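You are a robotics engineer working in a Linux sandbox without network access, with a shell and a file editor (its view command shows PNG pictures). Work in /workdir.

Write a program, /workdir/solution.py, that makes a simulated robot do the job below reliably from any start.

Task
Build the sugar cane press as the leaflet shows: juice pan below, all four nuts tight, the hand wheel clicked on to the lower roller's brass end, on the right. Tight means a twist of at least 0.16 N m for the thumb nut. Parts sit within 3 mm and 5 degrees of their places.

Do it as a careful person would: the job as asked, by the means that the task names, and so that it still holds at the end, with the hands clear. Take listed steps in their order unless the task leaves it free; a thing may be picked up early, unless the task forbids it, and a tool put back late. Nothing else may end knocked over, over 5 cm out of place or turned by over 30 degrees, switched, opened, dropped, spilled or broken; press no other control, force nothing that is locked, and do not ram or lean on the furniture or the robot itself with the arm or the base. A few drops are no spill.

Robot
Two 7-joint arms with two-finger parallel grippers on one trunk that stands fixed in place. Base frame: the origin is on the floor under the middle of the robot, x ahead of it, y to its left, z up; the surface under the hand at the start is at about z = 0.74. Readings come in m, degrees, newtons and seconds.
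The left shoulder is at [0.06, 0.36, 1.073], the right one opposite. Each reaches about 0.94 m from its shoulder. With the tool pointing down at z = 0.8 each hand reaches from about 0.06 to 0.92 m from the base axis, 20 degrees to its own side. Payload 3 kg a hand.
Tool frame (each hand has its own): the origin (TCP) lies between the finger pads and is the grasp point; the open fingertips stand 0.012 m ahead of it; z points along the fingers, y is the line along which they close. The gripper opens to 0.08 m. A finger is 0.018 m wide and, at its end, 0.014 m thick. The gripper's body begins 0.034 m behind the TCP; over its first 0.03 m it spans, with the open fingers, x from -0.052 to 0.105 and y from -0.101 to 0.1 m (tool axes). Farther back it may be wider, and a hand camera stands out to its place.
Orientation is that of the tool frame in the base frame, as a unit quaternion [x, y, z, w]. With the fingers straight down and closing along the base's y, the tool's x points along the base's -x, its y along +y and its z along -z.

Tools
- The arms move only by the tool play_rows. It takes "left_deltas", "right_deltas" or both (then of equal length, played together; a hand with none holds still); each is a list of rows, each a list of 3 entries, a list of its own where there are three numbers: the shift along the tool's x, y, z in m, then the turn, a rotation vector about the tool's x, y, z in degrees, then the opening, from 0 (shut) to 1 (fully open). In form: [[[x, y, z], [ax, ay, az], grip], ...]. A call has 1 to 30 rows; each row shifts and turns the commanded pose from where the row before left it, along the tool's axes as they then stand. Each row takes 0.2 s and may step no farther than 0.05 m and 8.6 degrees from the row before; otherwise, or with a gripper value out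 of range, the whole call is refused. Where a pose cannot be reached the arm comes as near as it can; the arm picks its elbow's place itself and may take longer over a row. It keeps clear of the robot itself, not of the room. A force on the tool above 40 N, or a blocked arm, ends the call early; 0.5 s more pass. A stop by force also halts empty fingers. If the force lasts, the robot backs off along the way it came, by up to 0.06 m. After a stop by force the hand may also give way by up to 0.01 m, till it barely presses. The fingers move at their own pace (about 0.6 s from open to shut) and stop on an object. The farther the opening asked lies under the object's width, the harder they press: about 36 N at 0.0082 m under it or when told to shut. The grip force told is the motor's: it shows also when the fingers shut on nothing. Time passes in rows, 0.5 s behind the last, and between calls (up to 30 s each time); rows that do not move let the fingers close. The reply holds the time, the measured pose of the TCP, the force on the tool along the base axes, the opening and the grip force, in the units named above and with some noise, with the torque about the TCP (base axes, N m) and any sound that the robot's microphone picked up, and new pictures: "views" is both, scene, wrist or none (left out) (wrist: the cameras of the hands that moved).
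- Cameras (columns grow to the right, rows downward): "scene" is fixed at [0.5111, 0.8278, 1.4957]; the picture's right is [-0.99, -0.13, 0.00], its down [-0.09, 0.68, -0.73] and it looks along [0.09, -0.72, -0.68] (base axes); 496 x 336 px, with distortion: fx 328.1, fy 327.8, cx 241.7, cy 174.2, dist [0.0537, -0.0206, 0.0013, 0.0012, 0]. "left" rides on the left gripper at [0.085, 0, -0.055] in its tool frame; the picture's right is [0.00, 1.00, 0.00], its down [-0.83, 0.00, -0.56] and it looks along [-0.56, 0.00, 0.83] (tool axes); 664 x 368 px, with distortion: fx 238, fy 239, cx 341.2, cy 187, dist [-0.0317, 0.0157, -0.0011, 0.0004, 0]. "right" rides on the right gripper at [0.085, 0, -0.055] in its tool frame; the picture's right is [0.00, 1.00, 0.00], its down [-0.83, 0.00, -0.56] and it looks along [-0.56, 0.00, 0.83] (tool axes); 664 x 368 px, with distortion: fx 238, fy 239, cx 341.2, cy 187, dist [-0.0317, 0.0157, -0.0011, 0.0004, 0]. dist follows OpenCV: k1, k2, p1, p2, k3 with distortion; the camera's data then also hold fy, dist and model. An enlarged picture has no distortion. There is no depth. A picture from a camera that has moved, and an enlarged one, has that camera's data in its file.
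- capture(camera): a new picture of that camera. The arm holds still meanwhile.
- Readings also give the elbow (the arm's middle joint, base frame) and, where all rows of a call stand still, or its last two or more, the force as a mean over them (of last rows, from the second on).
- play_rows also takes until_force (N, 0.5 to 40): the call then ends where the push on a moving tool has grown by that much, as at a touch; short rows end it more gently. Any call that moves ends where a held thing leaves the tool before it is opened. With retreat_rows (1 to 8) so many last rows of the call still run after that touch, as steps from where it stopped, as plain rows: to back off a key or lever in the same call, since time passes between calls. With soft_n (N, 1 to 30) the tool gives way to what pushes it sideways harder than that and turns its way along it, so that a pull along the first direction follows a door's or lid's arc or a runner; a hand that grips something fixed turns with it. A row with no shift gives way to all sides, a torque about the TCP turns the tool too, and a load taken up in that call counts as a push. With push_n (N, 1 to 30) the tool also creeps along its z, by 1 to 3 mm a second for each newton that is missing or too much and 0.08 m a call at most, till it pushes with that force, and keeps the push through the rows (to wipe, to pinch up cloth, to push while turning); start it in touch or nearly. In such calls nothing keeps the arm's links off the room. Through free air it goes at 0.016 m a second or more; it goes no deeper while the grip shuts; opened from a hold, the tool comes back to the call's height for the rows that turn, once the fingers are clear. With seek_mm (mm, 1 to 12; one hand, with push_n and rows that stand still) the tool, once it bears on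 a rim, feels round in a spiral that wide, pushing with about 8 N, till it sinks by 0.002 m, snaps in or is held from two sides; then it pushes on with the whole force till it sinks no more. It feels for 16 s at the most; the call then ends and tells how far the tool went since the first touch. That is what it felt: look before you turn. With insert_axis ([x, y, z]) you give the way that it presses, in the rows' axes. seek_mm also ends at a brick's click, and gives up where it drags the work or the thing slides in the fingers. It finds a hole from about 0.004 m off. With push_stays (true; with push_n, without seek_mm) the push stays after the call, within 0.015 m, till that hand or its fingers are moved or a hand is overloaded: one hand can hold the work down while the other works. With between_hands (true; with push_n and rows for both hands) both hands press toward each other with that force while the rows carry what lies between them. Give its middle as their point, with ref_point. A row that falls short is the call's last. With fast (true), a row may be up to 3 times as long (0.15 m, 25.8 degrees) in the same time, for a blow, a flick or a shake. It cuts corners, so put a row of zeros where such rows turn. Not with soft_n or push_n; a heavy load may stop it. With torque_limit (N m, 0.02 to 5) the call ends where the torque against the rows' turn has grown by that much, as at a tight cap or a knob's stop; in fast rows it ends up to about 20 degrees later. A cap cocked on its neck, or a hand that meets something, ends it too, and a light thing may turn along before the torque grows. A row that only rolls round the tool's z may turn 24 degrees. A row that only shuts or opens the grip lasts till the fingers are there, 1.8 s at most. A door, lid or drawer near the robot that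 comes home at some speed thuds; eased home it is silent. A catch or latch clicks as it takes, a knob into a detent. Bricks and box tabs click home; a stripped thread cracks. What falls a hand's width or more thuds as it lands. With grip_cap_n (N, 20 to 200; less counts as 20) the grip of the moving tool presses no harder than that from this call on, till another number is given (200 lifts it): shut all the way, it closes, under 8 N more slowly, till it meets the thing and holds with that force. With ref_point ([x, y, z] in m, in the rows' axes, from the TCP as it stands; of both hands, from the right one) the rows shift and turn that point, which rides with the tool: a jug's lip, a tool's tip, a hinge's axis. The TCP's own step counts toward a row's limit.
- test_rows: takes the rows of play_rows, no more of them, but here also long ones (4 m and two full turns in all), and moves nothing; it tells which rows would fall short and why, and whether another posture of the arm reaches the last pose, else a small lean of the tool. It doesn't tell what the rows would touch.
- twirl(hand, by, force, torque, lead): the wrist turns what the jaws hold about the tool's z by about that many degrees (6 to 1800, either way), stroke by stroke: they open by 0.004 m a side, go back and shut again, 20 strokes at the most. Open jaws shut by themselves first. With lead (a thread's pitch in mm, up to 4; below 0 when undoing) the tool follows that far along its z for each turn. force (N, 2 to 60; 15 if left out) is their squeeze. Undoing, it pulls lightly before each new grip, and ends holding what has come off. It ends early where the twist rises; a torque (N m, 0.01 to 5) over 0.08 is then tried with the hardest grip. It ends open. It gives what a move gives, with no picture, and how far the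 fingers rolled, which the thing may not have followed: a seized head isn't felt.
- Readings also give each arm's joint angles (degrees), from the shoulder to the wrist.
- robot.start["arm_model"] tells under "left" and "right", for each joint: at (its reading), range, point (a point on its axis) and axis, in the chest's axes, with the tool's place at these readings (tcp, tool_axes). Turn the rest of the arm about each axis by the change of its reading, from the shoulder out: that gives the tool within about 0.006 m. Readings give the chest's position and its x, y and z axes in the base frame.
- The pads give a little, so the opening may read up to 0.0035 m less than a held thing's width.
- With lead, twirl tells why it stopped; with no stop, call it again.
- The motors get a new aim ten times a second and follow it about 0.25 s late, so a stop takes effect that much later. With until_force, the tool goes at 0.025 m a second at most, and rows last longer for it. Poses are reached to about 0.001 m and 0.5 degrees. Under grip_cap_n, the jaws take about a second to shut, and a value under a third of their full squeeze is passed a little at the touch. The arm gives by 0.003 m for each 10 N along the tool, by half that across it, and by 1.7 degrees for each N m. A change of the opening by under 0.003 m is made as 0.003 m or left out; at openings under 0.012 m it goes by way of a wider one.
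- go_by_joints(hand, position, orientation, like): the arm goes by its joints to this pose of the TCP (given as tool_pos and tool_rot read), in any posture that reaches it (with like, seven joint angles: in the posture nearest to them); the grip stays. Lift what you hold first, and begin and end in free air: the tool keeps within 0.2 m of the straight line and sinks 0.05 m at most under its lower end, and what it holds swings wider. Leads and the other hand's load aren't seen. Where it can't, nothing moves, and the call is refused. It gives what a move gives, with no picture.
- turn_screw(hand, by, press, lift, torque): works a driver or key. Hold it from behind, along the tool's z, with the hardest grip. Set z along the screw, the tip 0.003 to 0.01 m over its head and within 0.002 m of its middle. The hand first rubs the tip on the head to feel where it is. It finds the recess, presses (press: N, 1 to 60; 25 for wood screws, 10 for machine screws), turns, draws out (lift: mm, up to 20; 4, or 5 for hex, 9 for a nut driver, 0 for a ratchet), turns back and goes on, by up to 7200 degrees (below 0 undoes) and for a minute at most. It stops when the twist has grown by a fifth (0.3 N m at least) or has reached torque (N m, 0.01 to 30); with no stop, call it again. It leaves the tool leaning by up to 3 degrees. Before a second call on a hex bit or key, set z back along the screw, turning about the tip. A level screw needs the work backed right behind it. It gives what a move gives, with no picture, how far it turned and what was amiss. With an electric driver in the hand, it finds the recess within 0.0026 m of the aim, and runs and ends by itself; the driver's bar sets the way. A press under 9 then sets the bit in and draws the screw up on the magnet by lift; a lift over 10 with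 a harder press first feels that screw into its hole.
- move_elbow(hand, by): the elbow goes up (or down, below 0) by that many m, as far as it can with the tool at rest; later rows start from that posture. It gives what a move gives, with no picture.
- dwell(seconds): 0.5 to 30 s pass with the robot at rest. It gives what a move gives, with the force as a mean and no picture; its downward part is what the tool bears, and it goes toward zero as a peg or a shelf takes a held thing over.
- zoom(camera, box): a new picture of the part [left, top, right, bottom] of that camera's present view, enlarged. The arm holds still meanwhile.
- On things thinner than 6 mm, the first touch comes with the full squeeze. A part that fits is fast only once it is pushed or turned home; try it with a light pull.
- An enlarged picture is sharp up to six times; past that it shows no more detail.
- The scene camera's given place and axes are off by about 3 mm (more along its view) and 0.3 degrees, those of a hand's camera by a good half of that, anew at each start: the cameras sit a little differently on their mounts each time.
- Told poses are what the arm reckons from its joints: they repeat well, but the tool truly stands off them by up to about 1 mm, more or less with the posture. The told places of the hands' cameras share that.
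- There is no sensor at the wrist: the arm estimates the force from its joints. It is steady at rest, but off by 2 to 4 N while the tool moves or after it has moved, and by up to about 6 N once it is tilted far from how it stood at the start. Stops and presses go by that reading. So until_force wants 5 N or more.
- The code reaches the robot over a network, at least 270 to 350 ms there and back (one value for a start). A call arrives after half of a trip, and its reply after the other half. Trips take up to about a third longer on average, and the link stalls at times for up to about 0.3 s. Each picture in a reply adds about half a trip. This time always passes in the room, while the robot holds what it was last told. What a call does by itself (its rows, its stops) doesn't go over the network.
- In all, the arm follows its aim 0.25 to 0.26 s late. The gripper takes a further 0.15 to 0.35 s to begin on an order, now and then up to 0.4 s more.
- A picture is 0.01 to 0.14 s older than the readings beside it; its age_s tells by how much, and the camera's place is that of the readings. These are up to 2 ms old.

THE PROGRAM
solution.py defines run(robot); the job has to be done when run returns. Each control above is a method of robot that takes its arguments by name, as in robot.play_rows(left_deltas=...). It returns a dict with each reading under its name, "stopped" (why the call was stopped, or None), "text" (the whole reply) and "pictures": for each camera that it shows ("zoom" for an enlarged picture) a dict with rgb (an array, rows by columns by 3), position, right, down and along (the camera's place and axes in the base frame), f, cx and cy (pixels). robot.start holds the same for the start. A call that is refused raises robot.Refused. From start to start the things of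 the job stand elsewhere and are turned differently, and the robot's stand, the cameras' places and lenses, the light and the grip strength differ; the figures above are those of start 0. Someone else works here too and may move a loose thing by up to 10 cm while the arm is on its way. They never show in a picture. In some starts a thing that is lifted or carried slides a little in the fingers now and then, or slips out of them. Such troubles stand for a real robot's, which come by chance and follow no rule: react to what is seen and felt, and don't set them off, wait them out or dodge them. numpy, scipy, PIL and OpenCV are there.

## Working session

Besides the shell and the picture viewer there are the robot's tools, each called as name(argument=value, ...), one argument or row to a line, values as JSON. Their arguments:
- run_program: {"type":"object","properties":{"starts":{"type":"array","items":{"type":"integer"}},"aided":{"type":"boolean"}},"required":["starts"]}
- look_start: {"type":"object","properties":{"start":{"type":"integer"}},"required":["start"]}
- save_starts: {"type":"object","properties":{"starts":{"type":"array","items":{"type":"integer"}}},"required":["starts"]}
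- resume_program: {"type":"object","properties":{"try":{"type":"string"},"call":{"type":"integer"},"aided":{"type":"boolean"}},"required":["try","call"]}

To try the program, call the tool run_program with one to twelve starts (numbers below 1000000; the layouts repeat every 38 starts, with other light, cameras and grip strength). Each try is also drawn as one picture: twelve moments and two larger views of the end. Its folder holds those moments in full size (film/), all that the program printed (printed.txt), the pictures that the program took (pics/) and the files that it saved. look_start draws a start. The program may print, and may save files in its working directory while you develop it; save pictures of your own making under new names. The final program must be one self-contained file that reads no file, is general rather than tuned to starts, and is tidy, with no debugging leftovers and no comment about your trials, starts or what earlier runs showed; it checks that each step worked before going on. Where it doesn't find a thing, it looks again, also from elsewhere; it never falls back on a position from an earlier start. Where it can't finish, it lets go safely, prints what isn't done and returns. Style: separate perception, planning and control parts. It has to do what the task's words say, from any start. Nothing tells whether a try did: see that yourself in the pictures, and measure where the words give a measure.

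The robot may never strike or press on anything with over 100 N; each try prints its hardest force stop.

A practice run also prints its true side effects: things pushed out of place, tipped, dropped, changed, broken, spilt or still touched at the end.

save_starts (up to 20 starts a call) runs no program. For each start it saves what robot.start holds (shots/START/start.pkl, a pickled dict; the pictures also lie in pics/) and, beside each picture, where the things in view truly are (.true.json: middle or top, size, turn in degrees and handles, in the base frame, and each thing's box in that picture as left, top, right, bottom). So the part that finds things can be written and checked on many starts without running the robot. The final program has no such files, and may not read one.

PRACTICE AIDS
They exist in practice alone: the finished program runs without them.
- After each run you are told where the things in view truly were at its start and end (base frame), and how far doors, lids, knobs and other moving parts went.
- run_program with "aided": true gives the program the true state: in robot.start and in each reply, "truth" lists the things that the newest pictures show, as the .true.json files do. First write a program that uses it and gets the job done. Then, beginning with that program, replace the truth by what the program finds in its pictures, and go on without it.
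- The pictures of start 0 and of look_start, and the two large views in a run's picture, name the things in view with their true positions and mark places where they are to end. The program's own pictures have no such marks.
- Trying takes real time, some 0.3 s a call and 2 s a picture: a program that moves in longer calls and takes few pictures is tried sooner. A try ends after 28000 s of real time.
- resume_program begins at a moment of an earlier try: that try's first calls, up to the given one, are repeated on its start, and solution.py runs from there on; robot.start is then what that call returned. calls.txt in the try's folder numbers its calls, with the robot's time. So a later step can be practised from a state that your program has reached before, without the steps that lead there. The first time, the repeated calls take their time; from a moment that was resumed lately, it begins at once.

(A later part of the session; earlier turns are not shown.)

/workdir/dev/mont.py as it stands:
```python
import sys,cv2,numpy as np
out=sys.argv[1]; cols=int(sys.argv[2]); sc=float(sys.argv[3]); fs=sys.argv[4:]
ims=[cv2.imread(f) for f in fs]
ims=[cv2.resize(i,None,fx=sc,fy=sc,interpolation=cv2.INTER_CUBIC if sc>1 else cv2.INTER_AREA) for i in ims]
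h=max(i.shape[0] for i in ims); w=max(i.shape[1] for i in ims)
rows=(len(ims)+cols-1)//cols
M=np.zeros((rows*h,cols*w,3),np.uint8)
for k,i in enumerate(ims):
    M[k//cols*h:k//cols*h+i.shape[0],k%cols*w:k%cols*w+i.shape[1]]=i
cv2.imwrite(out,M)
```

View /workdir/runs/039_start212/film.png

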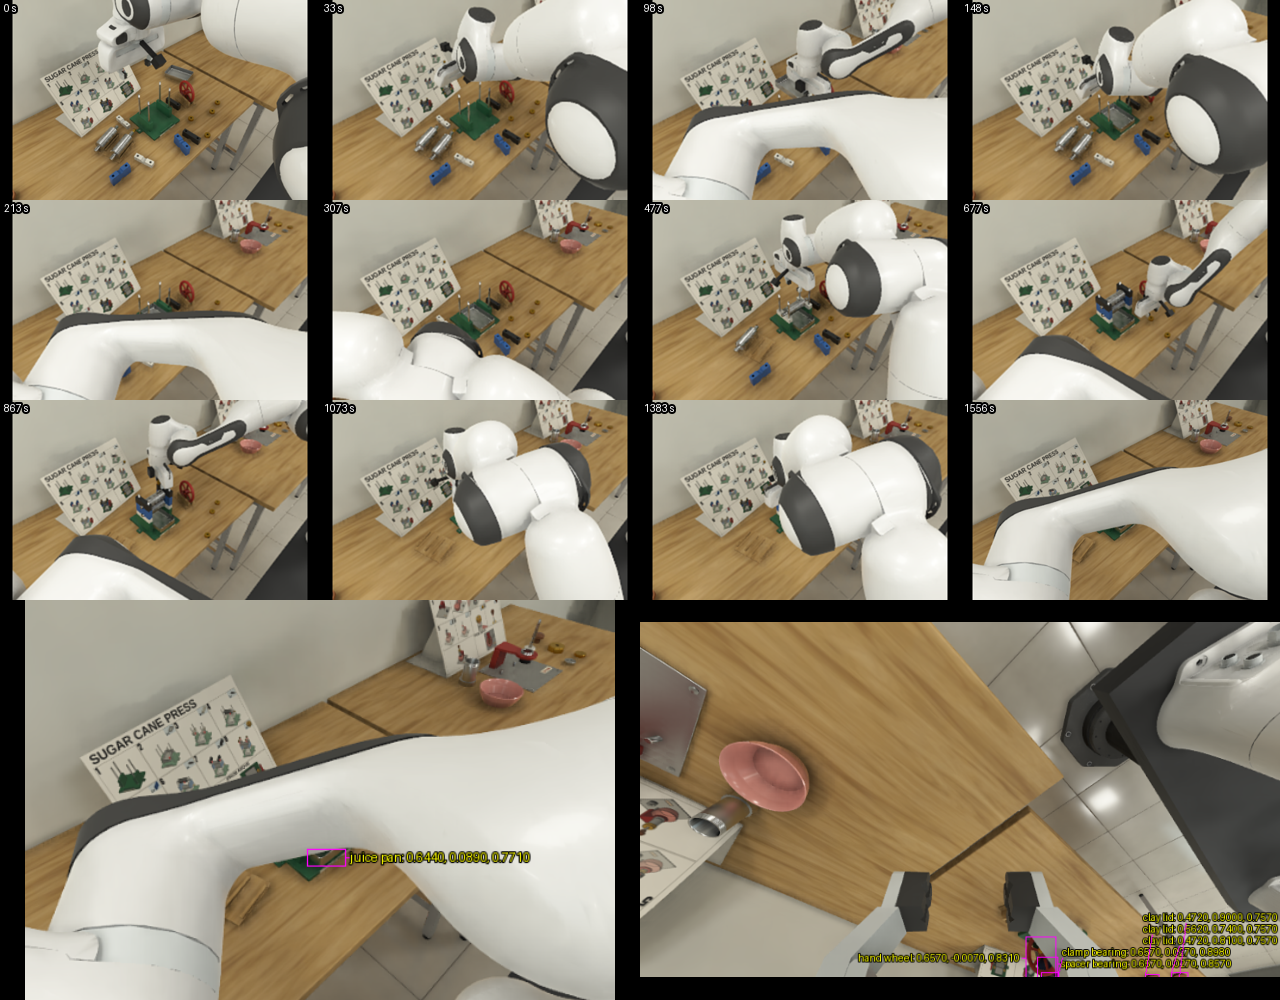

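```bash
cd /workdir; cat src/f_job.py
```

```text
# ============================================================================
# The job
# ============================================================================

ATTEMPTS = 30   # moves and tries that one step may take


class Hands:
    """The two hands; one has the table while the other waits out of its way."""

    def __init__(self, robot, arms, scene):
        self.both = {side: Hand(robot, side, arm) for side, arm in arms.items()}
        self.scene = scene
        self.busy = None

    def go(self, hand, pose):
        if not hand.travel(pose, self.scene.room()):
            raise Trouble(f"there is no free way for the {hand.side} hand")

    def go_to_any(self, hand, poses):
        """Goes to the first of the poses that is easy to get to; tells whether there was one."""
        arm, room = hand.arm, self.scene.room()
        for pose in poses:
            posture = arm.may_reach(pose) and room.hand_gap(pose, hand.width) > 0.02 and arm.reach_afresh(pose)
            if posture and arm.strain(posture) < 1.2 and room.wrist_gap(posture) > 0.02 and hand.travel(pose, room):
                return True
        return False

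    def park(self, hand):
        side = np.sign(hand.arm.shoulder[1])
        self.go(hand, placed(pointing(-side * 45), hand.arm.shoulder + (0.28, side * 0.28, 0.02)))

    def use(self, side):
        hand = self.both[side]
        if self.busy is not hand:
            self.park(next(other for other in self.both.values() if other is not hand))
            self.busy = hand
        return hand

    def use_near(self, point):
        return self.use(self.busy.side if abs(point[1]) < 0.08 else "left" if point[1] > 0 else "right")


class Scout:
    """Takes the cameras round and keeps the scene up to date."""

    def __init__(self, hands, scene):
        self.hands, self.scene = hands, scene

    # ---- The first look ----

    def find_frame(self):
        for side, x, y in (("left", 0.66, 0.08), ("right", 0.66, -0.10), ("left", 0.55, 0.35), ("right", 0.55, -0.35)):
            hand = self.hands.use(side)
            finds = search(hand.view(), [FRAME]) if self.hands.go_to_any(hand, viewpoints((x, y, TABLE), 0.47)) else []
            if finds:
                pose = max(finds, key=lambda find: find.sureness).pose
                self.scene.frame = pose if pose[0, 0] > 0 else pose @ turn(Z, 180)
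                return
        raise Trouble("the press frame is not in sight")

    def calibrate(self, hand):
        """Fits the camera's seat and the frame's pose to close views of the empty frame."""
        frame, views = self.scene.frame, []
        side = np.sign(hand.arm.shoulder[1])
        for headings, tilts, height in (((180, 170 * -side), (38, 25), 0.187),
                                        ((-90 * side, -120 * side), (5, 20), 0.12),
                                        ((0, 40 * side, -40 * side), (20, 5, -10), 0.12)):
            if self.hands.go_to_any(hand, viewpoints(carry(frame, (0, 0, height)), 0.36 - height, tilts, headings, 4)):
                hand.rest()
                views.append(hand.view(carry(frame, FRAME.corners)))
        result = fit(views, FRAME.solids, frame, (0.004, 0.004, 0, 0, 0, 1), (0.006, 0.003, 0.0015, 0.001),
                     camera_freedom=(0.0015,) * 3 + (0.2,) * 3)
        if result.score < 0.4:
            raise Trouble("the frame does not match its pictures")
        hand.correction = hand.correction @ result.correction
        hand.frame = self.scene.frame = result.pose

    def survey(self):
        scene, views = self.scene, []
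        self.find_frame()
        for side in sorted(self.hands.both, key=lambda side: side != self.hands.busy.side):
            hand = self.hands.use(side)
            self.calibrate(hand)
            for x, y in ((0.03, 0.10), (-0.05, 0.33)):
                point = carry(scene.frame, (x, np.sign(hand.arm.shoulder[1]) * y, 0))
                if self.hands.go_to_any(hand, viewpoints(point, 0.41)):
                    views.append(hand.view())
        if not views:
            raise Trouble("the hands get to no view of the table")
        scene.leaflet = locate_leaflet(views, scene.frame)
        for view in views:
            scene.add([thing for thing in search(self.masked(view), LOOSE_KINDS) if scene.is_on_table(thing.position)])
        scene.note_stands()
        scene.ground, scene.strangers = read_ground(views, scene.frame, scene.outlines())

    def masked(self, view, things=(), margin=0.004):
        """The view with the leaflet's drawings and these things left out."""
        if self.scene.leaflet is not None:
            view.hide(carry(self.scene.leaflet, LEAFLET.corners), 0.004)
        for thing in things:
            for corners, _ in thing.kind.solids:
                view.hide(carry(thing.pose, corners), margin)
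        return view

    # ---- Looking again ----

    def close_views(self, thing):
        """Pictures of a part from two sides, as far as a hand gets there."""
        hand, scene, length = self.hands.use_near(thing.position), self.scene, thing.kind.length
        room, across = scene.room(thing), bearing_of(thing.pose[:3, 0]) + 90 * (thing.kind not in (*ROLLERS, WHEEL))
        headings = sorted(range(-180, 180, 30), key=lambda heading: abs(np.sin(np.radians(heading - across))))
        twins = [other for other in scene.loose(thing.kind) if distance(other.pose, thing.pose) > 0.018]
        for _ in range(2):
            poses = [pose for span in (0.15 + 0.7 * length, 0.29)
                     for pose in viewpoints(thing.position, span, (-12, 8, 28, 45), headings, 6)
                     if room.lets_see(pose, thing)]
            if self.hands.go_to_any(hand, sorted(poses, key=lambda pose: not scene.is_backdrop(pose, thing))):
                around = thing.position + box(*[(-0.8 * length, 0.8 * length)] * 2, (0, 0))
                yield self.masked(hand.view(around), twins, 0)
                headings = [heading for heading in headings if abs(wrap(heading - lean_and_heading(hand.pose)[1])) > 50]

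    def examine(self, thing, trust=0.0):
        """Puts in the place of a guess what close looks show there, and gives that or None."""
        scene = self.scene
        scene.things += [thing] * (thing not in scene.things)
        try:
            views = list(self.close_views(thing))
        finally:
            scene.things.remove(thing)
        found = views and recognise(views, thing.kind, thing.pose, trust)
        if not found or not scene.is_on_table(found.position):
            return None
        scene.add([found])
        return found

    def sees_in_seat(self, kind, seat):
        pose = self.scene.frame @ seat
        hand, room = self.hands.use_near(pose[:3, 3]), self.scene.room()
        headings = (90, 120, 60, 150) if seat[1, 3] < 0 else (-90, -120, -60, -150)   # with the table behind it
        poses = (tool for tool in viewpoints(pose[:3, 3], 0.24, (-12, 8, 28), headings + HEADINGS)
                 if room.lets_see(tool, Thing(kind, pose)))
        return self.hands.go_to_any(hand, poses) and is_present(hand.view(carry(pose, kind.corners)), kind, pose, 0.15)

    def lookouts(self, place):
        """Wide views of the table: round one place first, then of all of it from several sides."""
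        points = [carry(self.scene.frame, (x, side * y, 0))
                  for x, y in ((0.03, 0.10), (-0.05, 0.33), (-0.25, 0.12), (0.02, 0.58)) for side in SIDES]
        points.sort(key=lambda point: (point[1] * place[1] < 0, np.linalg.norm(point - place)))
        for headings in (HEADINGS, HEADINGS[::-1], HEADINGS[5:]):
            for point in [np.array([*place[:2], TABLE])] + points:
                hand = self.hands.use_near(point)
                if self.hands.go_to_any(hand, viewpoints(point, 0.36, headings=headings)):
                    yield hand.view()

    def look_again(self, place):
        """Looks round a place, and on from there till every part is accounted for."""
        scene, tried = self.scene, []
        for view in self.lookouts(place):
            scene.things = [thing for thing in scene.things if thing.seated or not is_gone(view, thing)]
            for kind in scene.missing():
                ground = table_mask(view) * (1 - self.masked(view, scene.things).hidden)
                finds = [Thing(kind, pose) for pose in rough_finds(view, kind, ground, kind.rests)
                         if scene.is_on_table(pose[:3, 3])]
                for find in finds[:3]:
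                    if kind in scene.missing() and sum(distance(find.pose, other) < 0.025 for other in tried) < 2:
                        tried.append(find.pose)
                        self.examine(find)
            if not scene.missing():
                return


class Fitter:
    """Carries out the planner's moves and checks each of them."""

    def __init__(self, hands, scout, scene):
        self.hands, self.scout, self.scene = hands, scout, scene
        self.stance = None     # the one that is being tried
        self.way_back = None   # the pose from which the hand went in, while it is in
        self.doubted = []      # poses at which the hand came for a part and did not see it

    def carry_out(self, move):
        """Makes a move; tells whether it brought a part to its seat."""
        if isinstance(move, Drag):
            self.drag(move)
            return False
        hand = self.take(move)
        if move.to_seat:
            seatings = {PAN: self.seat_pan, NUT: self.seat_nut, WHEEL: self.seat_wheel}
            seatings.get(move.thing.kind, self.seat_by_lowering)(hand, move)
        else:
            self.put_down(hand, move.put)
        return move.to_seat

    def go_in_at(self, hand, stance):
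        self.stance = stance
        self.hands.go(hand, stance.outer)
        self.way_back = hand.aim

    def come_out(self, hand, way):
        hand.move(moved(hand.aim, way), stride=0.02 if hand.load else 0.03)
        self.way_back = None

    def back_off(self):
        """Takes the hand out of a trouble, the way it came or else a little upward."""
        hand, pose, self.way_back = self.hands.busy, self.way_back, None
        if pose is None:
            pose = moved(hand.aim, Z * np.clip(OPEN_AIR - hand.aim[2, 3], 0.001, 0.04))
        hand.feel(pose, 15, 0.01)

    # ---- On the table ----

    def approach(self, thing, stance, opening):
        """Goes over a part and looks from close by; gives the hand and its pose for where the part really lies."""
        hand, scene = self.hands.use(stance.side), self.scene
        hand.opening = opening
        self.go_in_at(hand, stance)
        view = hand.view()
        seen = confirm(view, thing.kind, thing.pose)
        if not seen or distance(seen.pose, thing.pose) > 0.012 or swing(seen.pose, thing.pose) > 6:
            # Where close looks have since found the part in the very same place, it is this view that is poor.
            seen = thing if any(distance(pose, thing.pose) < 0.003 for pose in self.doubted) else None
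            self.doubted.append(thing.pose)
        gone = [other for other in scene.loose() if (seen is None if other is thing else is_gone(view, other))]
        if gone:
            scene.things = [other for other in scene.things if other not in gone]
            raise Trouble(f"the {gone[-1].kind.name} is not where it was")
        tool, thing.pose = seen.pose @ inverse(thing.pose) @ stance.tool, seen.pose
        if scene.room(thing).hand_gap(tool, opening) < WORK_MARGIN / 3:
            raise Trouble(f"there is less room round the {thing.kind.name} than it seemed")
        scene.things.remove(thing)
        return hand, tool

    def take(self, transfer):
        kind, width = transfer.thing.kind, transfer.grip.width
        hand, tool = self.approach(transfer.thing, transfer.take, width + JAW_ROOM)
        hand.move(moved(tool, 0.6 * way_up(kind, tool)))
        if hand.feel(tool):
            raise Trouble(f"the hand touched something on its way to the {kind.name}")
        hand.set_opening(0)
        if abs(hand.width - width) > min(0.004, 0.75 * width):
            hand.set_opening(width + JAW_ROOM)
            raise Trouble(f"the fingers missed the {kind.name}")
        # The fingers centre the part between them; along them and across, it stays where it lay.
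        hand.load = Load(kind, moved(transfer.load.pose, (inverse(hand.pose) @ tool)[:3, 3] * (1, 0, 1)), hand.width)
        self.way_back = moved(hand.aim, Z * HOVER)
        self.come_out(hand, Z * HOVER)
        return hand

    def inspect_load(self, hand):
        """Finds from a picture how the part really lies in the fingers."""
        load = hand.load
        if load.kind not in (PAN, *ROLLERS):   # their polish mirrors too much for that
            pose = hand.pose @ load.pose
            load.pose = inverse(hand.pose) @ fit_in_hand(hand.view(carry(pose, load.kind.corners)), load.kind, pose)

    def tool_for(self, hand, part, stance):
        """The tool pose that puts the held part at a pose, from a fresh look; it has to be near the planned one."""
        self.inspect_load(hand)
        tool = part @ inverse(hand.load.pose)
        if distance(tool, stance.tool) > 0.009 or swing(tool, stance.tool) > 10:
            raise Slip(f"the {hand.load.kind.name} has shifted in the fingers")
        return tool

    def let_go(self, hand, way_out):
        hand.load = None
        hand.set_opening(hand.width + RELEASE_ROOM + 0.001)
        self.come_out(hand, way_out)

    def put_down(self, hand, stance):
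        kind = hand.load.kind
        self.go_in_at(hand, stance)
        tool = self.tool_for(hand, stance.part, stance)
        hand.move(moved(tool, Z * 0.03))
        hand.feel(moved(tool, -Z * 0.006), stride=0.003)
        self.let_go(hand, way_up(kind, tool))
        self.scout.examine(Thing(kind, settled(kind, stance.part)), trust=0.4)

    def drag(self, drag):
        thing, scene, motion = drag.thing, self.scene, drag.motion
        if HANDLING[thing.kind].tippy:
            motion = blend(np.eye(4), motion, min(STROKE / distance(np.eye(4), motion), 1))
        hand, tool = self.approach(thing, drag.press, drag.opening)
        hand.move(moved(tool, Z * 0.025))
        if thing.kind is WHEEL:
            hand.feel(tool)
            hand.set_opening(0)
            if abs(thing.pose[2, 1]) < 0.5:
                scene.stands[WHEEL], scene.holder_turned = motion @ scene.stands[WHEEL], True
        else:
            hand.feel(moved(tool, -Z * 0.007), stride=0.003)
            if distance(hand.pose, tool) > 0.0045:
                raise Trouble(f"the fingertip missed the {thing.kind.name}")
            hand.nudge(Z * (hand.pose[2, 3] - 0.003 - hand.aim[2, 3]))
        self.way_back = motion @ self.way_back
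        hand.move(motion @ hand.aim, stride=0.008)
        hand.set_opening(drag.opening)
        self.come_out(hand, Z * HOVER)
        found = self.scout.examine(Thing(thing.kind, motion @ thing.pose), trust=0.4)
        if found and distance(found.pose, thing.pose) < 0.3 * distance(motion @ thing.pose, thing.pose) - 0.0001:
            raise Trouble(f"the {thing.kind.name} did not follow the hand")

    # ---- In the press ----

    def tries(self, hand, transfer, offsets):
        """Brings the part before its seat and gives, from a fresh look for each try, the tool pose that seats it.

        The hand draws back between the tries. They end early where the part has caught hold.
        """
        name = hand.load.kind.name
        self.go_in_at(hand, transfer.put)
        for offset in offsets:
            tool = moved(self.tool_for(hand, self.seat_for(hand, transfer), transfer.put), offset)
            hand.move(moved(tool, HANDLING[hand.load.kind].entry))
            self.way_back = hand.aim
            yield tool
            if hand.feel(self.way_back, 15, 0.01):
                return
        raise Trouble(f"the {name} does not go to its seat")

    def seat_for(self, hand, transfer):
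        """The part's seat as this hand sees the frame."""
        return hand.frame @ inverse(self.scene.frame) @ transfer.put.part

    def check_seat(self, hand, transfer):
        """Takes a picture of the seat and notes the part there, if it shows."""
        kind, seat = transfer.thing.kind, self.seat_for(hand, transfer)
        view = hand.view(carry(seat, kind.corners))
        if not is_present(view, kind, seat):
            raise Trouble(f"the {kind.name} did not stay in its seat")
        self.scene.things.append(Thing(kind, transfer.put.part, seated=True))

    def lower(self, hand, transfer, gate, offsets):
        """Lowers the part to its seat. Where it lands on the gate, that high over the seat, it tries beside."""
        short = transfer.put.short
        for tool in self.tries(hand, transfer, offsets):
            hand.move(moved(tool, Z * (gate + 0.007)))
            hand.feel(moved(tool, Z * (short or -0.006)))
            if hand.pose[2, 3] - tool[2, 3] < (short + gate) / 2:
                break

    def seat_by_lowering(self, hand, transfer):
        entry = HANDLING[hand.load.kind].entry
        if hand.load.kind in BEARINGS:
            self.lower(hand, transfer, entry[2] - 0.018, [0.0009 * way for way in (0 * X, 0 * X, X, -X, Y, -Y)])
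        else:
            self.lower(hand, transfer, ROLLER_RADIUS, [Y * across for across in both_ways(0, 0.002, 0.004)])
        self.let_go(hand, entry - Z * transfer.put.short)
        self.check_seat(hand, transfer)

    def seat_pan(self, hand, transfer):
        """Nothing guides the pan closely, so it is taken again and shifted till a picture shows it in its place."""
        entry, seat, grip = HANDLING[PAN].entry, self.seat_for(hand, transfer), transfer.grip
        self.lower(hand, transfer, PEDESTAL_TOP - PLATE_TOP, [Y * across for across in both_ways(0, 0.002, 0.004)])
        for shifts_left in (3, 2, 1, 0):
            tool = hand.aim
            self.let_go(hand, entry)
            seen = fit_pan(hand.view(carry(seat, PAN.corners)), seat, hand.frame)
            miss = np.abs((seen - seat)[:3, 3] @ tool[:3, :3])   # along their closing line, the fingers know better
            if not shifts_left or (np.all(miss < (0.0016, 0.004, 0.0016)) and swing(seen, seat) < 2.5):
                break
            tool, self.way_back = seen @ grip.pose, hand.aim
            hand.move(moved(tool, Z * 0.03))
            hand.feel(tool)
            hand.set_opening(0)
            hand.move(moved(hand.aim, Z * 0.002), moved(seat @ grip.pose, Z * 0.002))
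            hand.feel(moved(hand.aim, -Z * 0.006), stride=0.003)
        self.check_seat(hand, transfer)

    def seat_nut(self, hand, transfer):
        """Sets the nut on its stud, where it sinks a little before the thread begins, and runs it down tight."""
        for tool in self.tries(hand, transfer, [0 * X] * 3):
            on_tip = moved(tool, Z * (STUD_TOP - CLAMP_TOP))
            hand.move(moved(on_tip, Z * 0.007))
            hand.feel(moved(on_tip, -Z * 0.011), stride=0.002)
            if on_tip[2, 3] - hand.pose[2, 3] < 0.003:
                hand.seek(-Z, 0.004)
            if 0.003 < on_tip[2, 3] - hand.pose[2, 3] < 0.009:
                break
        self.tighten(hand, transfer, hand.pose @ hand.load.pose @ transfer.grip.pose)

    def tighten(self, hand, transfer, start):
        """Runs the nut down its stud. The tool creeps off as it turns, so it is set back over the stud now and then."""
        hand.load, run = None, max(start[2, 3] - transfer.put.tool[2, 3], 0)
        for turns in np.arange(0, 13, 1.5):
            roll = turn(Z, bearing_of((inverse(start) @ hand.pose)[:3, 0]))
            centred = moved(start @ roll, -Z * min(turns * NUT_PITCH / 1000, run))
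            if distance(centred, hand.pose) > 0.0018 or swing(centred, hand.pose) > 1.5:
                hand.set_opening(transfer.grip.width + JAW_ROOM)
                hand.move(centred)
            stopped = hand.twirl(by=540, force=15, torque=0.22, lead=NUT_PITCH)
            if "torque" in stopped or hand.width < EMPTY:
                break
        if "torque" not in stopped:
            hand.set_opening(0)
            hand.load = replace(transfer.load, width=hand.width) if hand.width > EMPTY else None
            raise Trouble("the thumb nut does not come tight")
        hand.twirl(by=20, force=15, torque=0.3, lead=NUT_PITCH)
        self.come_out(hand, Z * 0.045)
        self.check_seat(hand, transfer)

    def tighten_again(self, transfer):
        """Goes to a nut that is on its stud already."""
        hand, start = self.hands.use(transfer.put.side), moved(transfer.put.tool, Z * 0.004)
        hand.opening = transfer.grip.width + JAW_ROOM
        self.go_in_at(hand, transfer.put)
        if hand.feel(start):
            raise Trouble("the hand touched something on its way to the thumb nut")
        self.tighten(hand, transfer, start)

    def seat_wheel(self, hand, transfer):
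        """Slides the wheel on, pushes till it clicks and tries it with a pull.

        The roller has some play along its axis; it is left in the middle of that.
        """
        for tool in self.tries(hand, transfer, [0.0015 * way for way in (0 * X, Z, -Z, X, -X)]):
            before_tip = moved(tool, Y * (SHOULDER - BRASS_END - 0.007))
            hand.move(before_tip)
            idle = hand.force[1]
            hand.feel(moved(tool, Y * 0.004), stride=0.003)
            if hand.pose[1, 3] > tool[1, 3] - 0.008:
                break
            hand.move(before_tip, stride=0.005)
        for _ in range(3):
            far, near = self.push_till_click(hand, idle), self.pull_lightly(hand, idle)
            if near > far - 0.012:
                break
        else:
            raise Trouble("the hand wheel does not click on")
        for _ in range(20):
            if hand.pose[1, 3] > (near + far) / 2 - 0.0007:
                break
            hand.nudge(Y * (0.002 if hand.force[1] > idle + 2 else 0.001))
        self.let_go(hand, way_up(WHEEL, tool))
        self.check_seat(hand, transfer)

    @staticmethod
    def push_till_click(hand, idle):
        """Pushes harder and harder to the left; tells how far the tool got."""
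        hand.sounds = ""
        for _ in range(25):
            if "snap" in hand.sounds or np.linalg.norm(hand.force) > 36:
                break
            hand.nudge(Y * (0.003 if idle - hand.force[1] < 15 else 0.0015))
        far = hand.pose[1, 3]
        hand.nudge(Y * (far - hand.aim[1, 3]))
        return far

    @staticmethod
    def pull_lightly(hand, idle):
        """Pulls to the right till something holds, or past all play; tells how far the tool got."""
        start = hand.pose[1, 3]
        for _ in range(15):
            if hand.force[1] - idle > 9 or hand.pose[1, 3] < start - 0.014:
                break
            hand.nudge(Y * -0.002)
        return hand.pose[1, 3]


class Job:
    """Goes through the leaflet's steps and deals with what goes wrong."""

    def __init__(self, robot):
        chest = shift(*robot.start["chest position"])
        chest[:3, :3] = np.array(robot.start["chest axes"]).T
        arms = {side: Arm(model, chest) for side, model in robot.start["arm_model"].items()}
        self.scene = Scene()
        self.planner = Planner(arms, self.scene)
        self.hands = Hands(robot, arms, self.scene)
        self.scout = Scout(self.hands, self.scene)
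        self.fitter = Fitter(self.hands, self.scout, self.scene)
        self.trouble_spot = None   # where something went wrong, till it has been looked at

    def attempt(self, action, *arguments):
        """What the action gives, or None where it ran into trouble."""
        fitter = self.fitter
        fitter.stance = None
        try:
            return action(*arguments)
        except Trouble as trouble:
            print(f"Trouble: {trouble}.")
            if fitter.stance and not isinstance(trouble, Slip):
                self.planner.failed.append(fitter.stance)
        if self.hands.busy:
            self.trouble_spot = self.hands.busy.pose[:3, 3]
            with contextlib.suppress(Trouble):
                fitter.back_off()
        return None

    def survey(self):
        self.scout.survey()
        self.trouble_spot = self.scene.frame[:3, 3] if self.scene.missing() else None
        return True

    def unload(self):
        """Sets down what the hand still holds after a trouble."""
        hand = self.hands.busy
        if hand.load:
            stance = next(self.planner.set_downs(hand.side, hand.load, hand.pose[:3, 3]), None)
            if stance is None:
                raise Trouble(f"there is no place for the {hand.load.kind.name}")
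            self.fitter.put_down(hand, stance)

    def adopt(self, kind, seat):
        """Accepts a lost part that turns out to be in its seat; a nut has to be tried first."""
        if kind is not NUT:
            self.scene.things.append(Thing(kind, self.scene.frame @ seat, seated=True))
            return True
        transfer = self.planner.seat_visit(kind, seat)
        if transfer:
            self.fitter.tighten_again(transfer)
        return bool(transfer)

    def advance(self, kind, seat):
        """Makes the next move of a step. True: the part is in its seat; False: there is no way to get it there."""
        self.unload()
        if self.trouble_spot is not None or not self.scene.loose(kind):
            spot = self.hands.busy.pose[:3, 3] if self.trouble_spot is None else self.trouble_spot
            self.scout.look_again(spot)
            self.trouble_spot = None
            over_seat = np.linalg.norm((spot - carry(self.scene.frame, seat[:3, 3]))[:2]) < 0.1
            if over_seat and kind in self.scene.missing() and self.scout.sees_in_seat(kind, seat):
                return self.adopt(kind, seat)
        move = self.planner.next_move(kind, seat, self.hands.busy.side)
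        if move is None:
            self.planner.forget()
            for thing in self.scene.loose(kind):
                self.scout.examine(thing)
            move = self.planner.next_move(kind, seat, self.hands.busy.side)
        if move is None:
            return False
        if self.fitter.carry_out(move):
            return True
        if isinstance(move, Transfer):
            self.planner.visited.append(move.put.part)
        return None

    def insist(self, attempts, action, *arguments):
        """Repeats an action till it says yes or no."""
        outcomes = (self.attempt(action, *arguments) for _ in range(attempts))
        return next((outcome for outcome in outcomes if outcome is not None), False)

    def withdraw(self):
        """Leaves the table with empty hands; a part that has no place is lowered till it rests."""
        hand = self.hands.busy
        if hand and hand.load:
            self.attempt(self.unload)
        if hand and hand.load:
            hand.feel(placed(hand.aim, (*hand.aim[:2, 3], TABLE)))
            self.fitter.let_go(hand, Z * HOVER)
        if hand:
            self.hands.park(self.hands.busy)
        return True


def run(robot):
    job = Job(robot)
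    steps = [(kind, seat) for kind, handling in HANDLING.items() for seat in handling.seats]
    if job.insist(3, job.survey):
        while steps and job.insist(ATTEMPTS, job.advance, *steps[0]):
            steps.pop(0)
            job.planner.forget()
    job.insist(3, job.withdraw)
    print("Not fitted: " + ", ".join(kind.name for kind, _ in steps) if steps else "The press is built.")
```

```bash
cd /workdir; sed -n 140,260p runs/039_start212/calls.txt | awk '{printf "%s:%s:%s ", $1,$2,$4}'; echo; ls runs/039_start212/pics | grep png | tr '\n' ' '; cat dev/pic.py; ls runs/039_start212/film
```

```text
140:254.7:play_rows 141:255.0:zoom 142:255.7:test_rows 143:258.3:play_rows 144:258.6:zoom 145:259.4:test_rows 146:264.0:play_rows 147:264.3:zoom 148:265.0:test_rows 149:267.6:play_rows 150:267.9:zoom 151:268.9:test_rows 152:273.3:play_rows 153:273.7:test_rows 154:277.5:play_rows 155:277.8:zoom 156:278.4:test_rows 157:281.0:play_rows 158:281.3:zoom 159:282.2:test_rows 160:285.6:play_rows 161:285.9:test_rows 162:291.1:play_rows 163:291.4:zoom 164:292.0:test_rows 165:294.8:play_rows 166:295.1:zoom 167:295.8:test_rows 168:298.6:play_rows 169:298.9:zoom 170:299.6:test_rows 171:302.4:play_rows 172:302.7:zoom 173:303.2:test_rows 174:305.9:play_rows 175:306.2:zoom 176:306.9:test_rows 177:311.3:play_rows 178:311.6:zoom 179:312.2:test_rows 180:314.9:play_rows 181:315.2:zoom 182:315.8:test_rows 183:320.3:play_rows 184:320.8:test_rows 185:324.6:play_rows 186:324.9:zoom 187:325.6:test_rows 188:328.3:play_rows 189:328.6:zoom 190:329.2:test_rows 191:332.4:play_rows 192:332.8:test_rows 193:338.0:play_rows 194:338.3:zoom 195:340.5:test_rows 196:345.7:play_rows 197:346.1:test_rows 198:352.7:play_rows 199:353.0:zoom 200:355.0:play_rows 201:357.6:play_rows 202:359.0:play_rows 203:360.6:play_rows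 204:361.0:test_rows 205:364.5:play_rows 206:364.8:zoom 207:366.2:play_rows 208:367.3:play_rows 209:372.9:play_rows 210:374.3:play_rows 211:376.1:play_rows 212:376.4:zoom 213:378.9:test_rows 214:383.9:play_rows 215:384.2:test_rows 216:390.5:play_rows 217:390.8:zoom 218:392.2:play_rows 219:394.8:play_rows 220:396.2:play_rows 221:397.9:play_rows 222:398.5:test_rows 223:402.7:play_rows 224:403.0:zoom 225:404.4:play_rows 226:407.9:play_rows 227:409.3:play_rows 228:410.8:play_rows 229:411.2:test_rows 230:414.4:play_rows 231:414.7:zoom 232:415.3:test_rows 233:420.3:play_rows 234:420.6:zoom 235:423.5:test_rows 236:430.3:play_rows 237:431.7:play_rows 238:432.0:zoom 239:433.4:play_rows 240:436.2:play_rows 241:437.6:play_rows 242:439.2:play_rows 243:439.6:test_rows 244:442.7:play_rows 245:443.0:zoom 246:444.2:play_rows 247:445.2:play_rows 248:448.6:play_rows 249:450.3:play_rows 250:451.8:play_rows 251:452.1:zoom 252:453.0:test_rows 253:456.8:play_rows 254:457.1:zoom 255:458.4:play_rows 256:461.0:play_rows 257:463.0:play_rows 258:464.6:play_rows 259:464.9:test_rows 260:467.8:play_rows 
000_left.png 000_right.png 000_scene.png 007_zoom.png 011_zoom.png 017_zoom.png 022_zoom.png 026_zoom.png 029_zoom.png 037_zoom.png 042_zoom.png 047_zoom.png 051_zoom.png 054_zoom.png 058_zoom.png 076_zoom.png 082_zoom.png 086_zoom.png 089_zoom.png 093_zoom.png 099_zoom.png 102_zoom.png 108_zoom.png 112_zoom.png 115_zoom.png 118_zoom.png 124_zoom.png 129_zoom.png 134_zoom.png 137_zoom.png 143_zoom.png 146_zoom.png 151_zoom.png 154_zoom.png 160_zoom.png 163_zoom.png 166_zoom.png 169_zoom.png 173_zoom.png 176_zoom.png 179_zoom.png 185_zoom.png 188_zoom.png 194_zoom.png 197_zoom.png 200_zoom.png 203_zoom.png 206_zoom.png 210_zoom.png 213_zoom.png 219_zoom.png 222_zoom.png 227_zoom.png 233_zoom.png 241_zoom.png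 247_zoom.png 253_zoom.png 260_zoom.png 268_zoom.png 271_zoom.png 276_zoom.png 283_zoom.png 289_zoom.png 293_zoom.png 305_zoom.png 309_zoom.png 316_zoom.png 323_zoom.png 326_zoom.png 333_zoom.png 339_zoom.png 343_zoom.png 355_zoom.png 359_zoom.png 366_zoom.png 372_zoom.png 378_zoom.png 387_zoom.png 390_zoom.png 394_zoom.png 401_zoom.png 407_zoom.png 410_zoom.png 418_zoom.png 436_zoom.png 441_zoom.png 448_zoom.png 463_zoom.png 466_zoom.png 473_zoom.png 487_zoom.png 491_zoom.png 498_zoom.png 513_zoom.png 518_zoom.png 525_zoom.png 552_zoom.png # pic.py RUN cols scale call... (or file names) -> /tmp/m.png
import sys,re,glob,os,subprocess
def table(R):
    z=[int(re.match(r'\d+',l).group()) for l in open(f'{R}/calls.txt') if re.match(r'\d+',l) and l.split()[-1]=='zoom']
    p=sorted(glob.glob(f'{R}/pics/*_zoom.png'),key=lambda f:int(os.path.basename(f).split('_')[0]))
    return dict(zip(z[len(z)-len(p):],p))
if __name__=='__main__':
    R='/workdir/runs/'+sys.argv[1]; T=table(R)
    if len(sys.argv)<3: print(list(T)); sys.exit()
    fs=[T[min(T,key=lambda n:abs(n-int(a)))] if a.isdigit() else f'{R}/{a}' for a in sys.argv[4:]]
    if os.path.exists('/tmp/m.png'): os.remove('/tmp/m.png')
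    subprocess.run(['python','/workdir/dev/mont.py','/tmp/m.png',sys.argv[2],sys.argv[3],*fs])
00_0s.png
01_33s.png
02_98s.png
03_148s.png
04_213s.png
05_307s.png
06_477s.png
07_677s.png
08_867s.png
09_1073s.png
10_1383s.png
11_1556s.png
```

```bash
cd /workdir; cat src/b_parts.py src/e_control.py
```

```text
# ============================================================================
# The press and its parts
#
# Axes of the frame and of every seated part: x away from the robot, y to the
# left along the rollers, z up. The frame's origin lies on the table.
# ============================================================================

TABLE = 0.74
PLATE_TOP = 0.012
PEDESTAL_TOP = 0.070
STUD_TOP = 0.187
STUD_X, STUD_Y, STUD_RADIUS = 0.030, 0.062, 0.004
BOTTOM_HEIGHT, SPACER_HEIGHT, CLAMP_HEIGHT = 0.022, 0.050, 0.032
LOWER_AXIS = PEDESTAL_TOP + BOTTOM_HEIGHT
UPPER_AXIS = LOWER_AXIS + SPACER_HEIGHT
CLAMP_TOP = UPPER_AXIS + CLAMP_HEIGHT
NUT_HEIGHT, NUT_RADIUS = 0.017, 0.0136
NUT_PITCH = 1.25   # millimetres
ROLLER_RADIUS, SHOULDER, BRASS_END = 0.022, 0.082, 0.102
RIM, RIM_TUBE, HUB_RADIUS, HUB_FACE, CAP_FACE = 0.0523, 0.0062, 0.0123, 0.014, 0.0157
PAN_X, PAN_Y, PAN_HEIGHT = 0.075, 0.049, 0.030
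LEAFLET_WIDTH, LEAFLET_DEPTH, LEAFLET_HEIGHT = 0.42, 0.155, 0.265
SIDES = (-1, 1)


@dataclass(eq=False)
class Kind:
    """A sort of part: what a camera sees of it, and the room that it takes."""
    name: str
    count: int
    shade: str            # the colour by which it is searched for
    solids: list          # (corners of a convex piece, its colour)
    balls: np.ndarray     # rows of x, y, z, radius that cover its surface
    rests: list           # poses in which it can lie on the table, the usual one first
    size: float           # its narrow side as seen from above
    notches: tuple = ()   # a bearing's notched faces: -1 below, 1 above

    @property
    def corners(self):
        return np.vstack([corners for corners, _ in self.solids])

    @property
    def length(self):
        return np.ptp(self.corners, axis=0).max()


@dataclass(eq=False)
class Thing:
    kind: Kind
    pose: np.ndarray
    sureness: float = 1.0
    seated: bool = False

    @property
    def position(self):
        return self.pose[:3, 3]

    def balls(self):
        return carry_balls(self.pose, self.kind.balls)


def carry_balls(pose, balls):
    return np.column_stack([carry(pose, balls[:, :3]), balls[:, 3]])


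def rod(start, end, radius, gap=0.004):
    count = int(np.linalg.norm(np.subtract(end, start)) / gap) + 2
    return np.column_stack([np.linspace(start, end, count), np.full(count, radius)])


def shell(x, y, z, gap=0.005):
    """Balls of no size over the faces of a box."""
    ticks = [np.linspace(low, high, int(abs(high - low) / gap) + 2) for low, high in (x, y, z)]
    grid = np.array(list(itertools.product(*ticks)))
    outer = np.isin(grid[:, 0], x) | np.isin(grid[:, 1], y) | np.isin(grid[:, 2], z)
    return np.column_stack([grid[outer], np.zeros(outer.sum())])


def resting(solids, *turns):
    """The poses in which a shape, turned in these ways, just touches the table."""
    corners = np.vstack([corners for corners, _ in solids])
    return [moved(pose, -Z * carry(pose, corners)[:, 2].min()) for pose in turns]


UPRIGHT, UPSIDE_DOWN, ON_SIDE, ON_END = np.eye(4), turn(X, 180), turn(X, 90), turn(Y, 90)


def stud_tip(x, y):
    profile = [(STUD_TOP - 0.0138, 0.0041), (STUD_TOP - 0.0015, 0.0041), (STUD_TOP - 0.0005, 0.0033)]
    return lathe(Z, profile, (x, y, 0), 16)


def make_frame():
    """Its edges are rounded, so the green solids are a little smaller than the room that it takes."""
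    solids = [(box((-0.0872, 0.0872), (-0.0842, 0.0842), (0, 0.0107)), "green")]
    balls = [shell((-0.088, 0.088), (-0.085, 0.085), (0, PLATE_TOP), gap=0.012)]
    for side in SIDES:
        lug = (-0.0112, 0.0112), (side * 0.0842, side * 0.1061), (0, 0.005)
        solids += [(box((-0.0442, 0.0442), (side * 0.054, side * 0.072), (0.0107, 0.066)), "green"),
                   (box(*lug), "green")]
        balls += [shell((-0.045, 0.045), (side * 0.052, side * 0.072), (PLATE_TOP, PEDESTAL_TOP)), shell(*lug)]
        for end in SIDES:
            x, y = end * STUD_X, side * STUD_Y
            solids.append((stud_tip(x, y), "grey"))
            balls.append(rod((x, y, PEDESTAL_TOP), (x, y, STUD_TOP - 0.003), STUD_RADIUS))
    return Kind("frame", 1, "green", solids, np.vstack(balls), [UPRIGHT], 0.17)


def make_bearing(name, height, shade, notches):
    top, bleed = height / 2, 0 if shade == "white" else 0.00025   # light eats into the outline of a dark part
    across, waist = (bleed - 0.01, 0.01 - bleed), [face * (top - 0.007 * (face in notches)) for face in SIDES]
    solids = [(box((end * 0.009, end * (0.042 - bleed)), across, (-top, top)), shade) for end in SIDES]
    solids.append((box((-0.009, 0.009), across, waist), shade))
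    solids += [(lathe(Z, [(face * top, 0.00475 - bleed / 2)], (end * STUD_X, 0, 0), 24), "hole")
               for end in SIDES for face in SIDES]
    turns = [UPRIGHT, ON_SIDE, ON_END] + [UPSIDE_DOWN] * (len(notches) == 1)
    balls = shell((-0.042, 0.042), (-0.01, 0.01), (-top, top))
    return Kind(name, 2, shade, solids, balls, resting(solids, *turns), 0.02, notches)


def make_roller(name, driven):
    """Polished flanks mirror the table, so the grey part is slimmer than the roller."""
    right = SHOULDER if driven else 0.076
    solids = [(lathe(Y, [(-0.0495, 0.0185), (0.0495, 0.0185)], sides=16), "grey"),
              (lathe(Y, [(-right, 0.0065), (0.076, 0.0065)], sides=16), "grey")]
    balls = [rod((0, -0.072, 0), (0, 0.072, 0), 0.008)]
    for angle in range(0, 360, 20):
        balls.append(carry_balls(turn(Y, angle), rod((0, -0.05, ROLLER_RADIUS), (0, 0.05, ROLLER_RADIUS), 0, 0.007)))
    if driven:
        profile = [(-SHOULDER, 0.0055), (0.002 - BRASS_END, 0.0055), (-BRASS_END, 0.004)]
        solids.append((lathe(Y, profile, sides=16), "brass"))
        balls.append(rod((0, -0.076, 0), (0, 0.005 - BRASS_END, 0), 0.007))
    rests = [shift(z=0.030), shift(z=ROLLER_RADIUS)]
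    return Kind(name, 1, "grey", solids, np.vstack(balls), rests, 0.037)


def make_nut():
    top = NUT_HEIGHT / 2
    solids = [(lathe(Z, [(0.005 - top, 0.0131), (top, 0.0131)]), "brass"),
              (lathe(Z, [(-top, 0.0081), (0.005 - top, 0.0081)], sides=16), "brass"),
              *((lathe(Z, [(face * top, 0.0042)], sides=24), "hole") for face in SIDES)]
    rim = lathe(Z, [(-0.003, 0.014), (top, 0.014), (top, 0.007), (-top, 0.009)], sides=16)
    rests = resting(solids, UPRIGHT, UPSIDE_DOWN, ON_END, turn(Y, 45))
    return Kind("thumb nut", 4, "brass", solids, np.column_stack([rim, np.zeros(len(rim))]), rests, 0.027)


def make_wheel():
    section = lathe(X, [(0, RIM_TUBE)], (0, 0, RIM), 12)
    solids = [(np.vstack([carry(turn(Y, angle), section), carry(turn(Y, angle + 12), section)]), "red")
              for angle in range(0, 360, 12)]
    spoke = lathe(Z, [(HUB_RADIUS, 0.004), (RIM, 0.004)], sides=8)
    solids += [(carry(turn(Y, angle), spoke), "red") for angle in range(0, 360, 60)]
    solids.append((lathe(Y, [(-0.011, HUB_RADIUS), (HUB_FACE, HUB_RADIUS)], sides=24), "red"))
    solids.append((lathe(Y, [(-0.011, 0.008), (-CAP_FACE, 0.008)], sides=24), "brass"))
    rim, web = lathe(Y, [(0, RIM)], sides=72), lathe(Y, [(0, 0.025), (0, 0.038)], sides=24)
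    balls = np.vstack([np.column_stack([rim, np.full(len(rim), RIM_TUBE + 0.0007)]),
                       np.column_stack([web, np.full(len(web), 0.004)]),
                       rod((0, -0.004, 0), (0, 0.002, 0), 0.0135)])
    return Kind("hand wheel", 1, "red", solids, balls,
                [shift(z=0.0645), *resting(solids, turn(X, -90), ON_SIDE)], 0.013)


def make_pan():
    top = PAN_HEIGHT / 2
    mouth = np.vstack([lathe(Z, [(top, 0.01)], (end * (PAN_X - 0.01), side * (PAN_Y - 0.01), 0), 16)
                       for end in SIDES for side in SIDES])
    balls = shell((-PAN_X, PAN_X), (-PAN_Y, PAN_Y), (-top, top))
    rim = (np.abs(balls[:, 0]) == PAN_X) | (np.abs(balls[:, 1]) == PAN_Y)
    return Kind("juice pan", 1, "grey", [(mouth, "grey")], balls[rim | (balls[:, 2] == -top)], [shift(z=top)], 0.098)


def make_leaflet():
    half = LEAFLET_WIDTH / 2
    corners = np.array([(x, y, z) for x, z in ((0, 0), (LEAFLET_DEPTH, LEAFLET_HEIGHT)) for y in (-half, half)])
    lines = [rod((0, y, 0), (LEAFLET_DEPTH, y, LEAFLET_HEIGHT), 0.004, 0.015) for y in np.linspace(-half, half, 29)]
    stand = [rod((0.19, y, 0), (0.19, y, 0.2), 0.01, 0.02) for y in (-half, half)]
    return Kind("leaflet", 1, "grey", [(corners, "grey")], np.vstack(lines + stand), [UPRIGHT], 0.2)


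FRAME = make_frame()
LEAFLET = make_leaflet()
PAN = make_pan()
BOTTOM = make_bearing("bottom bearing", BOTTOM_HEIGHT, "white", (1,))
SPACER = make_bearing("spacer bearing", SPACER_HEIGHT, "blue", (-1, 1))
CLAMP = make_bearing("clamp bearing", CLAMP_HEIGHT, "black", (-1,))
DRIVE_ROLLER = make_roller("drive roller", True)
PLAIN_ROLLER = make_roller("plain roller", False)
NUT = make_nut()
WHEEL = make_wheel()
BEARINGS = (BOTTOM, SPACER, CLAMP)
ROLLERS = (DRIVE_ROLLER, PLAIN_ROLLER)
LOOSE_KINDS = (PAN, WHEEL, *ROLLERS, *BEARINGS, NUT)

# What a part stands in at the start, in the part's own axes.
STANDS = {WHEEL: np.vstack([shell((-0.05, 0.05), (-0.033, 0.037), (-0.065, -0.058), gap=0.008),
                            shell((-0.05, 0.05), (-0.017, 0.021), (-0.058, -0.031), gap=0.008)]),
          **dict.fromkeys(ROLLERS, np.vstack([shell((-0.03, 0.03), (-0.06, 0.06), (-0.030, -0.022), gap=0.008),
                                              shell((-0.025, 0.025), (-0.046, 0.046), (-0.022, -0.014), gap=0.008)]))}

# The hand, in tool axes: the camera's mount, and boxes and rods round what can touch.
CAMERA = shift(0.085, 0, -0.055) @ turn(Y, -34.29) @ turn(Z, 90)
FLANGE = 0.207
HAND_BOXES = [
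    ((-0.021, 0.021), (-0.103, 0.103), (-0.060, -0.034)),
    ((-0.029, 0.029), (-0.103, 0.103), (-0.150, -0.060)),
    ((-0.047, 0.047), (-0.047, 0.047), (-0.150, -0.100)),
    ((0.0, 0.092), (-0.030, 0.030), (-0.150, -0.108)),
    ((-0.053, -0.025), (-0.045, 0.045), (-0.086, -0.044)),
]
HAND_RODS = [
    ((0.093, -0.002, -0.067), (0.093, 0.002, -0.067), 0.019),
    ((0.084, 0, -0.073), (0.030, 0, -0.094), 0.0065),
    ((0, 0, -0.160), (0, 0, -0.240), 0.052),
]


def finger_boxes(opening):
    steps = (0.0095, 0.0145, (-0.010, 0.012)), (0.011, 0.021, (-0.017, -0.010)), (0.012, 0.027, (-0.034, -0.017))
    return [((-wide, wide), tuple(sorted((side * opening / 2, side * (opening / 2 + thick)))), along)
            for side in SIDES for wide, thick, along in steps]


# ============================================================================
# Control
# ============================================================================

FULL_OPENING = 0.08
EMPTY = 0.0012    # shut fingers that read less than this hold nothing
TOUCH = 7.0       # newtons at which a careful move stops
OPEN_AIR = 1.04   # the height above which the arm may swing freely


class Trouble(Exception):
    """A step went wrong; the job looks again and has another go."""


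class Slip(Trouble):
    """A part slipped in the fingers or out of them, which says nothing against the plan."""


def rows_through(poses, opening):
    steps = [inverse(last) @ pose for last, pose in zip(poses, poses[1:])]
    grip = float(np.clip(opening / FULL_OPENING, 0, 1))
    return [[step[:3, 3].tolist(), rotation_vector(step).tolist(), grip] for step in steps]


class Hand:
    """Drives one arm with its gripper and its camera."""

    def __init__(self, robot, side, arm):
        self.robot, self.side, self.arm = robot, side, arm
        self.lens = robot.start["pictures"][side]
        self.sounds = ""
        self.read(robot.start)
        self.aim = self.pose            # the pose that the motors were last told
        self.opening = self.width       # as last asked for
        self.load = None
        self.correction = np.eye(4)     # from the camera's told place to its true one
        self.wood = None                # the table's tone in this camera
        self.frame = None               # the frame's pose as this hand sees it

    def read(self, reply):
        self.pose = shift(*reply[self.side + "_tool_pos"])
        self.pose[:3, :3] = Rotation.from_quat(reply[self.side + "_tool_rot"]).as_matrix()
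        self.joints = np.array(reply[self.side + "_joint angles"], float)
        self.force = np.array(reply[self.side + "_force"])
        self.width = reply[self.side + "_grip_width"]
        self.sounds += str(reply.get("heard") or "")

    def order(self, control, **arguments):
        """Calls one of the robot's controls and checks the hold; tells why the call was stopped, if it was."""
        try:
            reply = control(**arguments)
        except self.robot.Refused as refusal:
            raise Trouble(f"the robot refused an order: {refusal}") from None
        self.read(reply)
        load = self.load
        if load and abs(self.width - load.width) > min(0.005, load.width / 2):
            self.aim, self.load = self.pose, replace(load, width=self.width) if self.width > EMPTY else None
            raise Slip(f"the {load.kind.name} slipped")
        return reply["stopped"] or ""

    def send_rows(self, poses, **options):
        return self.order(self.robot.play_rows,
                          **{self.side + "_deltas": rows_through([self.aim] + poses, self.opening)}, **options)

    # ---- Moving ----

    def play(self, poses, **options):
        """Goes through the poses; tells why it stopped early, if it did."""
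        strides = []
        for last, pose in zip([self.aim] + poses, poses):
            count = 1 + int(max(distance(last, pose) / 0.047, swing(last, pose) / 8.3))
            strides += [blend(last, pose, (index + 1) / count) for index in range(count)]
        while strides:
            batch, strides = strides[:30], strides[30:]
            stopped = self.send_rows(batch, **options)
            if stopped or distance(batch[-1], self.pose) > 0.008 or swing(batch[-1], self.pose) > 3:
                self.aim = self.pose
                return stopped or "it fell short"
            # The readings scatter round the aim, so they correct it only by a part.
            self.aim = batch[-1] if strides else blend(batch[-1], self.pose, 0.2)
        return ""

    def run_through(self, poses):
        stopped = self.play(poses)
        if stopped:
            raise Trouble(f"the {self.side} hand did not get through: {stopped}")

    def move(self, *poses, stride=0.03):
        """Goes in straight lines from pose to pose, with a halt at each corner."""
        legs = [glide(start, end, stride=stride)[1::2] + [end] for start, end in zip((self.aim,) + poses, poses)]
        self.run_through([pose for leg in legs for pose in leg][:-1])

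    def feel(self, pose, force=TOUCH, stride=0.005):
        """Moves slowly toward a pose; tells whether it touched something on the way."""
        return bool(self.play(glide(self.aim, pose, stride=stride)[1::2], until_force=force))

    def nudge(self, step):
        """Shifts the aim by a small step, whether or not the tool can follow; the arm's give makes a force of it."""
        poses = [moved(self.aim, step * part / 3) for part in (1, 2, 3)]
        self.aim = self.pose if self.send_rows(poses) else poses[-1]

    def seek(self, direction, reach):
        """Presses lightly that way and feels round for a hole."""
        self.send_rows([self.aim] * 5, push_n=7, seek_mm=1000 * reach,
                       insert_axis=(direction @ self.pose[:3, :3]).tolist())
        self.aim = self.pose

    def set_opening(self, opening):
        self.opening = opening
        self.play([self.aim])

    def rest(self):
        self.order(self.robot.dwell, seconds=0.5)

    def twirl(self, **options):
        stopped = self.order(self.robot.twirl, hand=self.side, **options)
        self.aim, self.opening = self.pose, self.width
        return stopped

    # ---- Going round things ----

    def take_first(self, ways):
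        """Goes along the first of the ways that the robot says it can follow; tells whether there was one."""
        for poses, _ in itertools.islice(ways, 4):
            rows = rows_through([self.aim] + poses[::-1][::len(poses) // 30 + 1][::-1], self.opening)
            if "would fall short" not in self.robot.test_rows(**{self.side + "_deltas": rows})["text"]:
                self.run_through(poses[1::2])
                return True
        return False

    def travel(self, pose, room):
        """Goes to a pose, if need be changing the arm's posture in the open air; tells whether it found a way."""
        arm, opening = self.arm, max(self.width, self.opening)
        if self.take_first(routes(arm, room, self.joints, self.aim, pose, opening, self.load)):
            return True
        goal = arm.reach_afresh(pose)
        way_back, home = next(ways_home(arm, room, goal, opening, self.load) if goal else iter(()), (None, None))
        if home is None:
            return False
        if not self.take_first(ways_home(arm, room, replace(home, joints=self.joints, tool=self.aim),
                                         opening, self.load)):
            self.play(glide(self.aim, moved(self.aim, Z * max(OPEN_AIR + 0.02 - self.aim[2, 3], 0)))[1::2])
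        if self.pose[2, 3] < OPEN_AIR:
            return False
        self.order(self.robot.go_by_joints, hand=self.side, position=home.tool[:3, 3].tolist(),
                   orientation=Rotation.from_matrix(home.tool[:3, :3]).as_quat().tolist(), like=home.joints.tolist())
        self.aim = self.pose
        return self.take_first(itertools.chain([(way_back[-2::-1] + [pose], goal)],
                                               routes(arm, room, self.joints, self.aim, pose, opening, self.load)))

    # ---- Looking ----

    def view(self, points=None):
        """A picture of all that the camera sees, or an enlarged one round the points."""
        height, width = self.lens["rgb"].shape[:2]
        limits = np.array([0, 0, width, height])
        if points is not None:
            local = carry(inverse(self.pose @ CAMERA), points)
            pixels = local[:, :2] / np.maximum(local[:, 2:], 0.01) * self.lens["f"] + (self.lens["cx"], self.lens["cy"])
            pixels = np.clip(pixels, 0, (width, height))
            middle = (pixels.max(axis=0) + pixels.min(axis=0)) / 2
            half = np.maximum(np.ptp(pixels, axis=0) / 2 + 18, 55)
            limits = np.clip(np.concatenate([middle - half, middle + half]), 0, (width, height) * 2)
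        picture = self.robot.zoom(camera=self.side, box=[int(limit) for limit in limits])["pictures"]["zoom"]
        if self.wood is None:
            self.wood = table_tone(picture["rgb"])
        return View(picture, self.correction, self.wood, self.width)
```

```bash
cd /workdir; python dev/pic.py 039_start212 4 0.55 46 60 65 68 71 74 79 82 87 90 93 96
```

```text
(no output)
```

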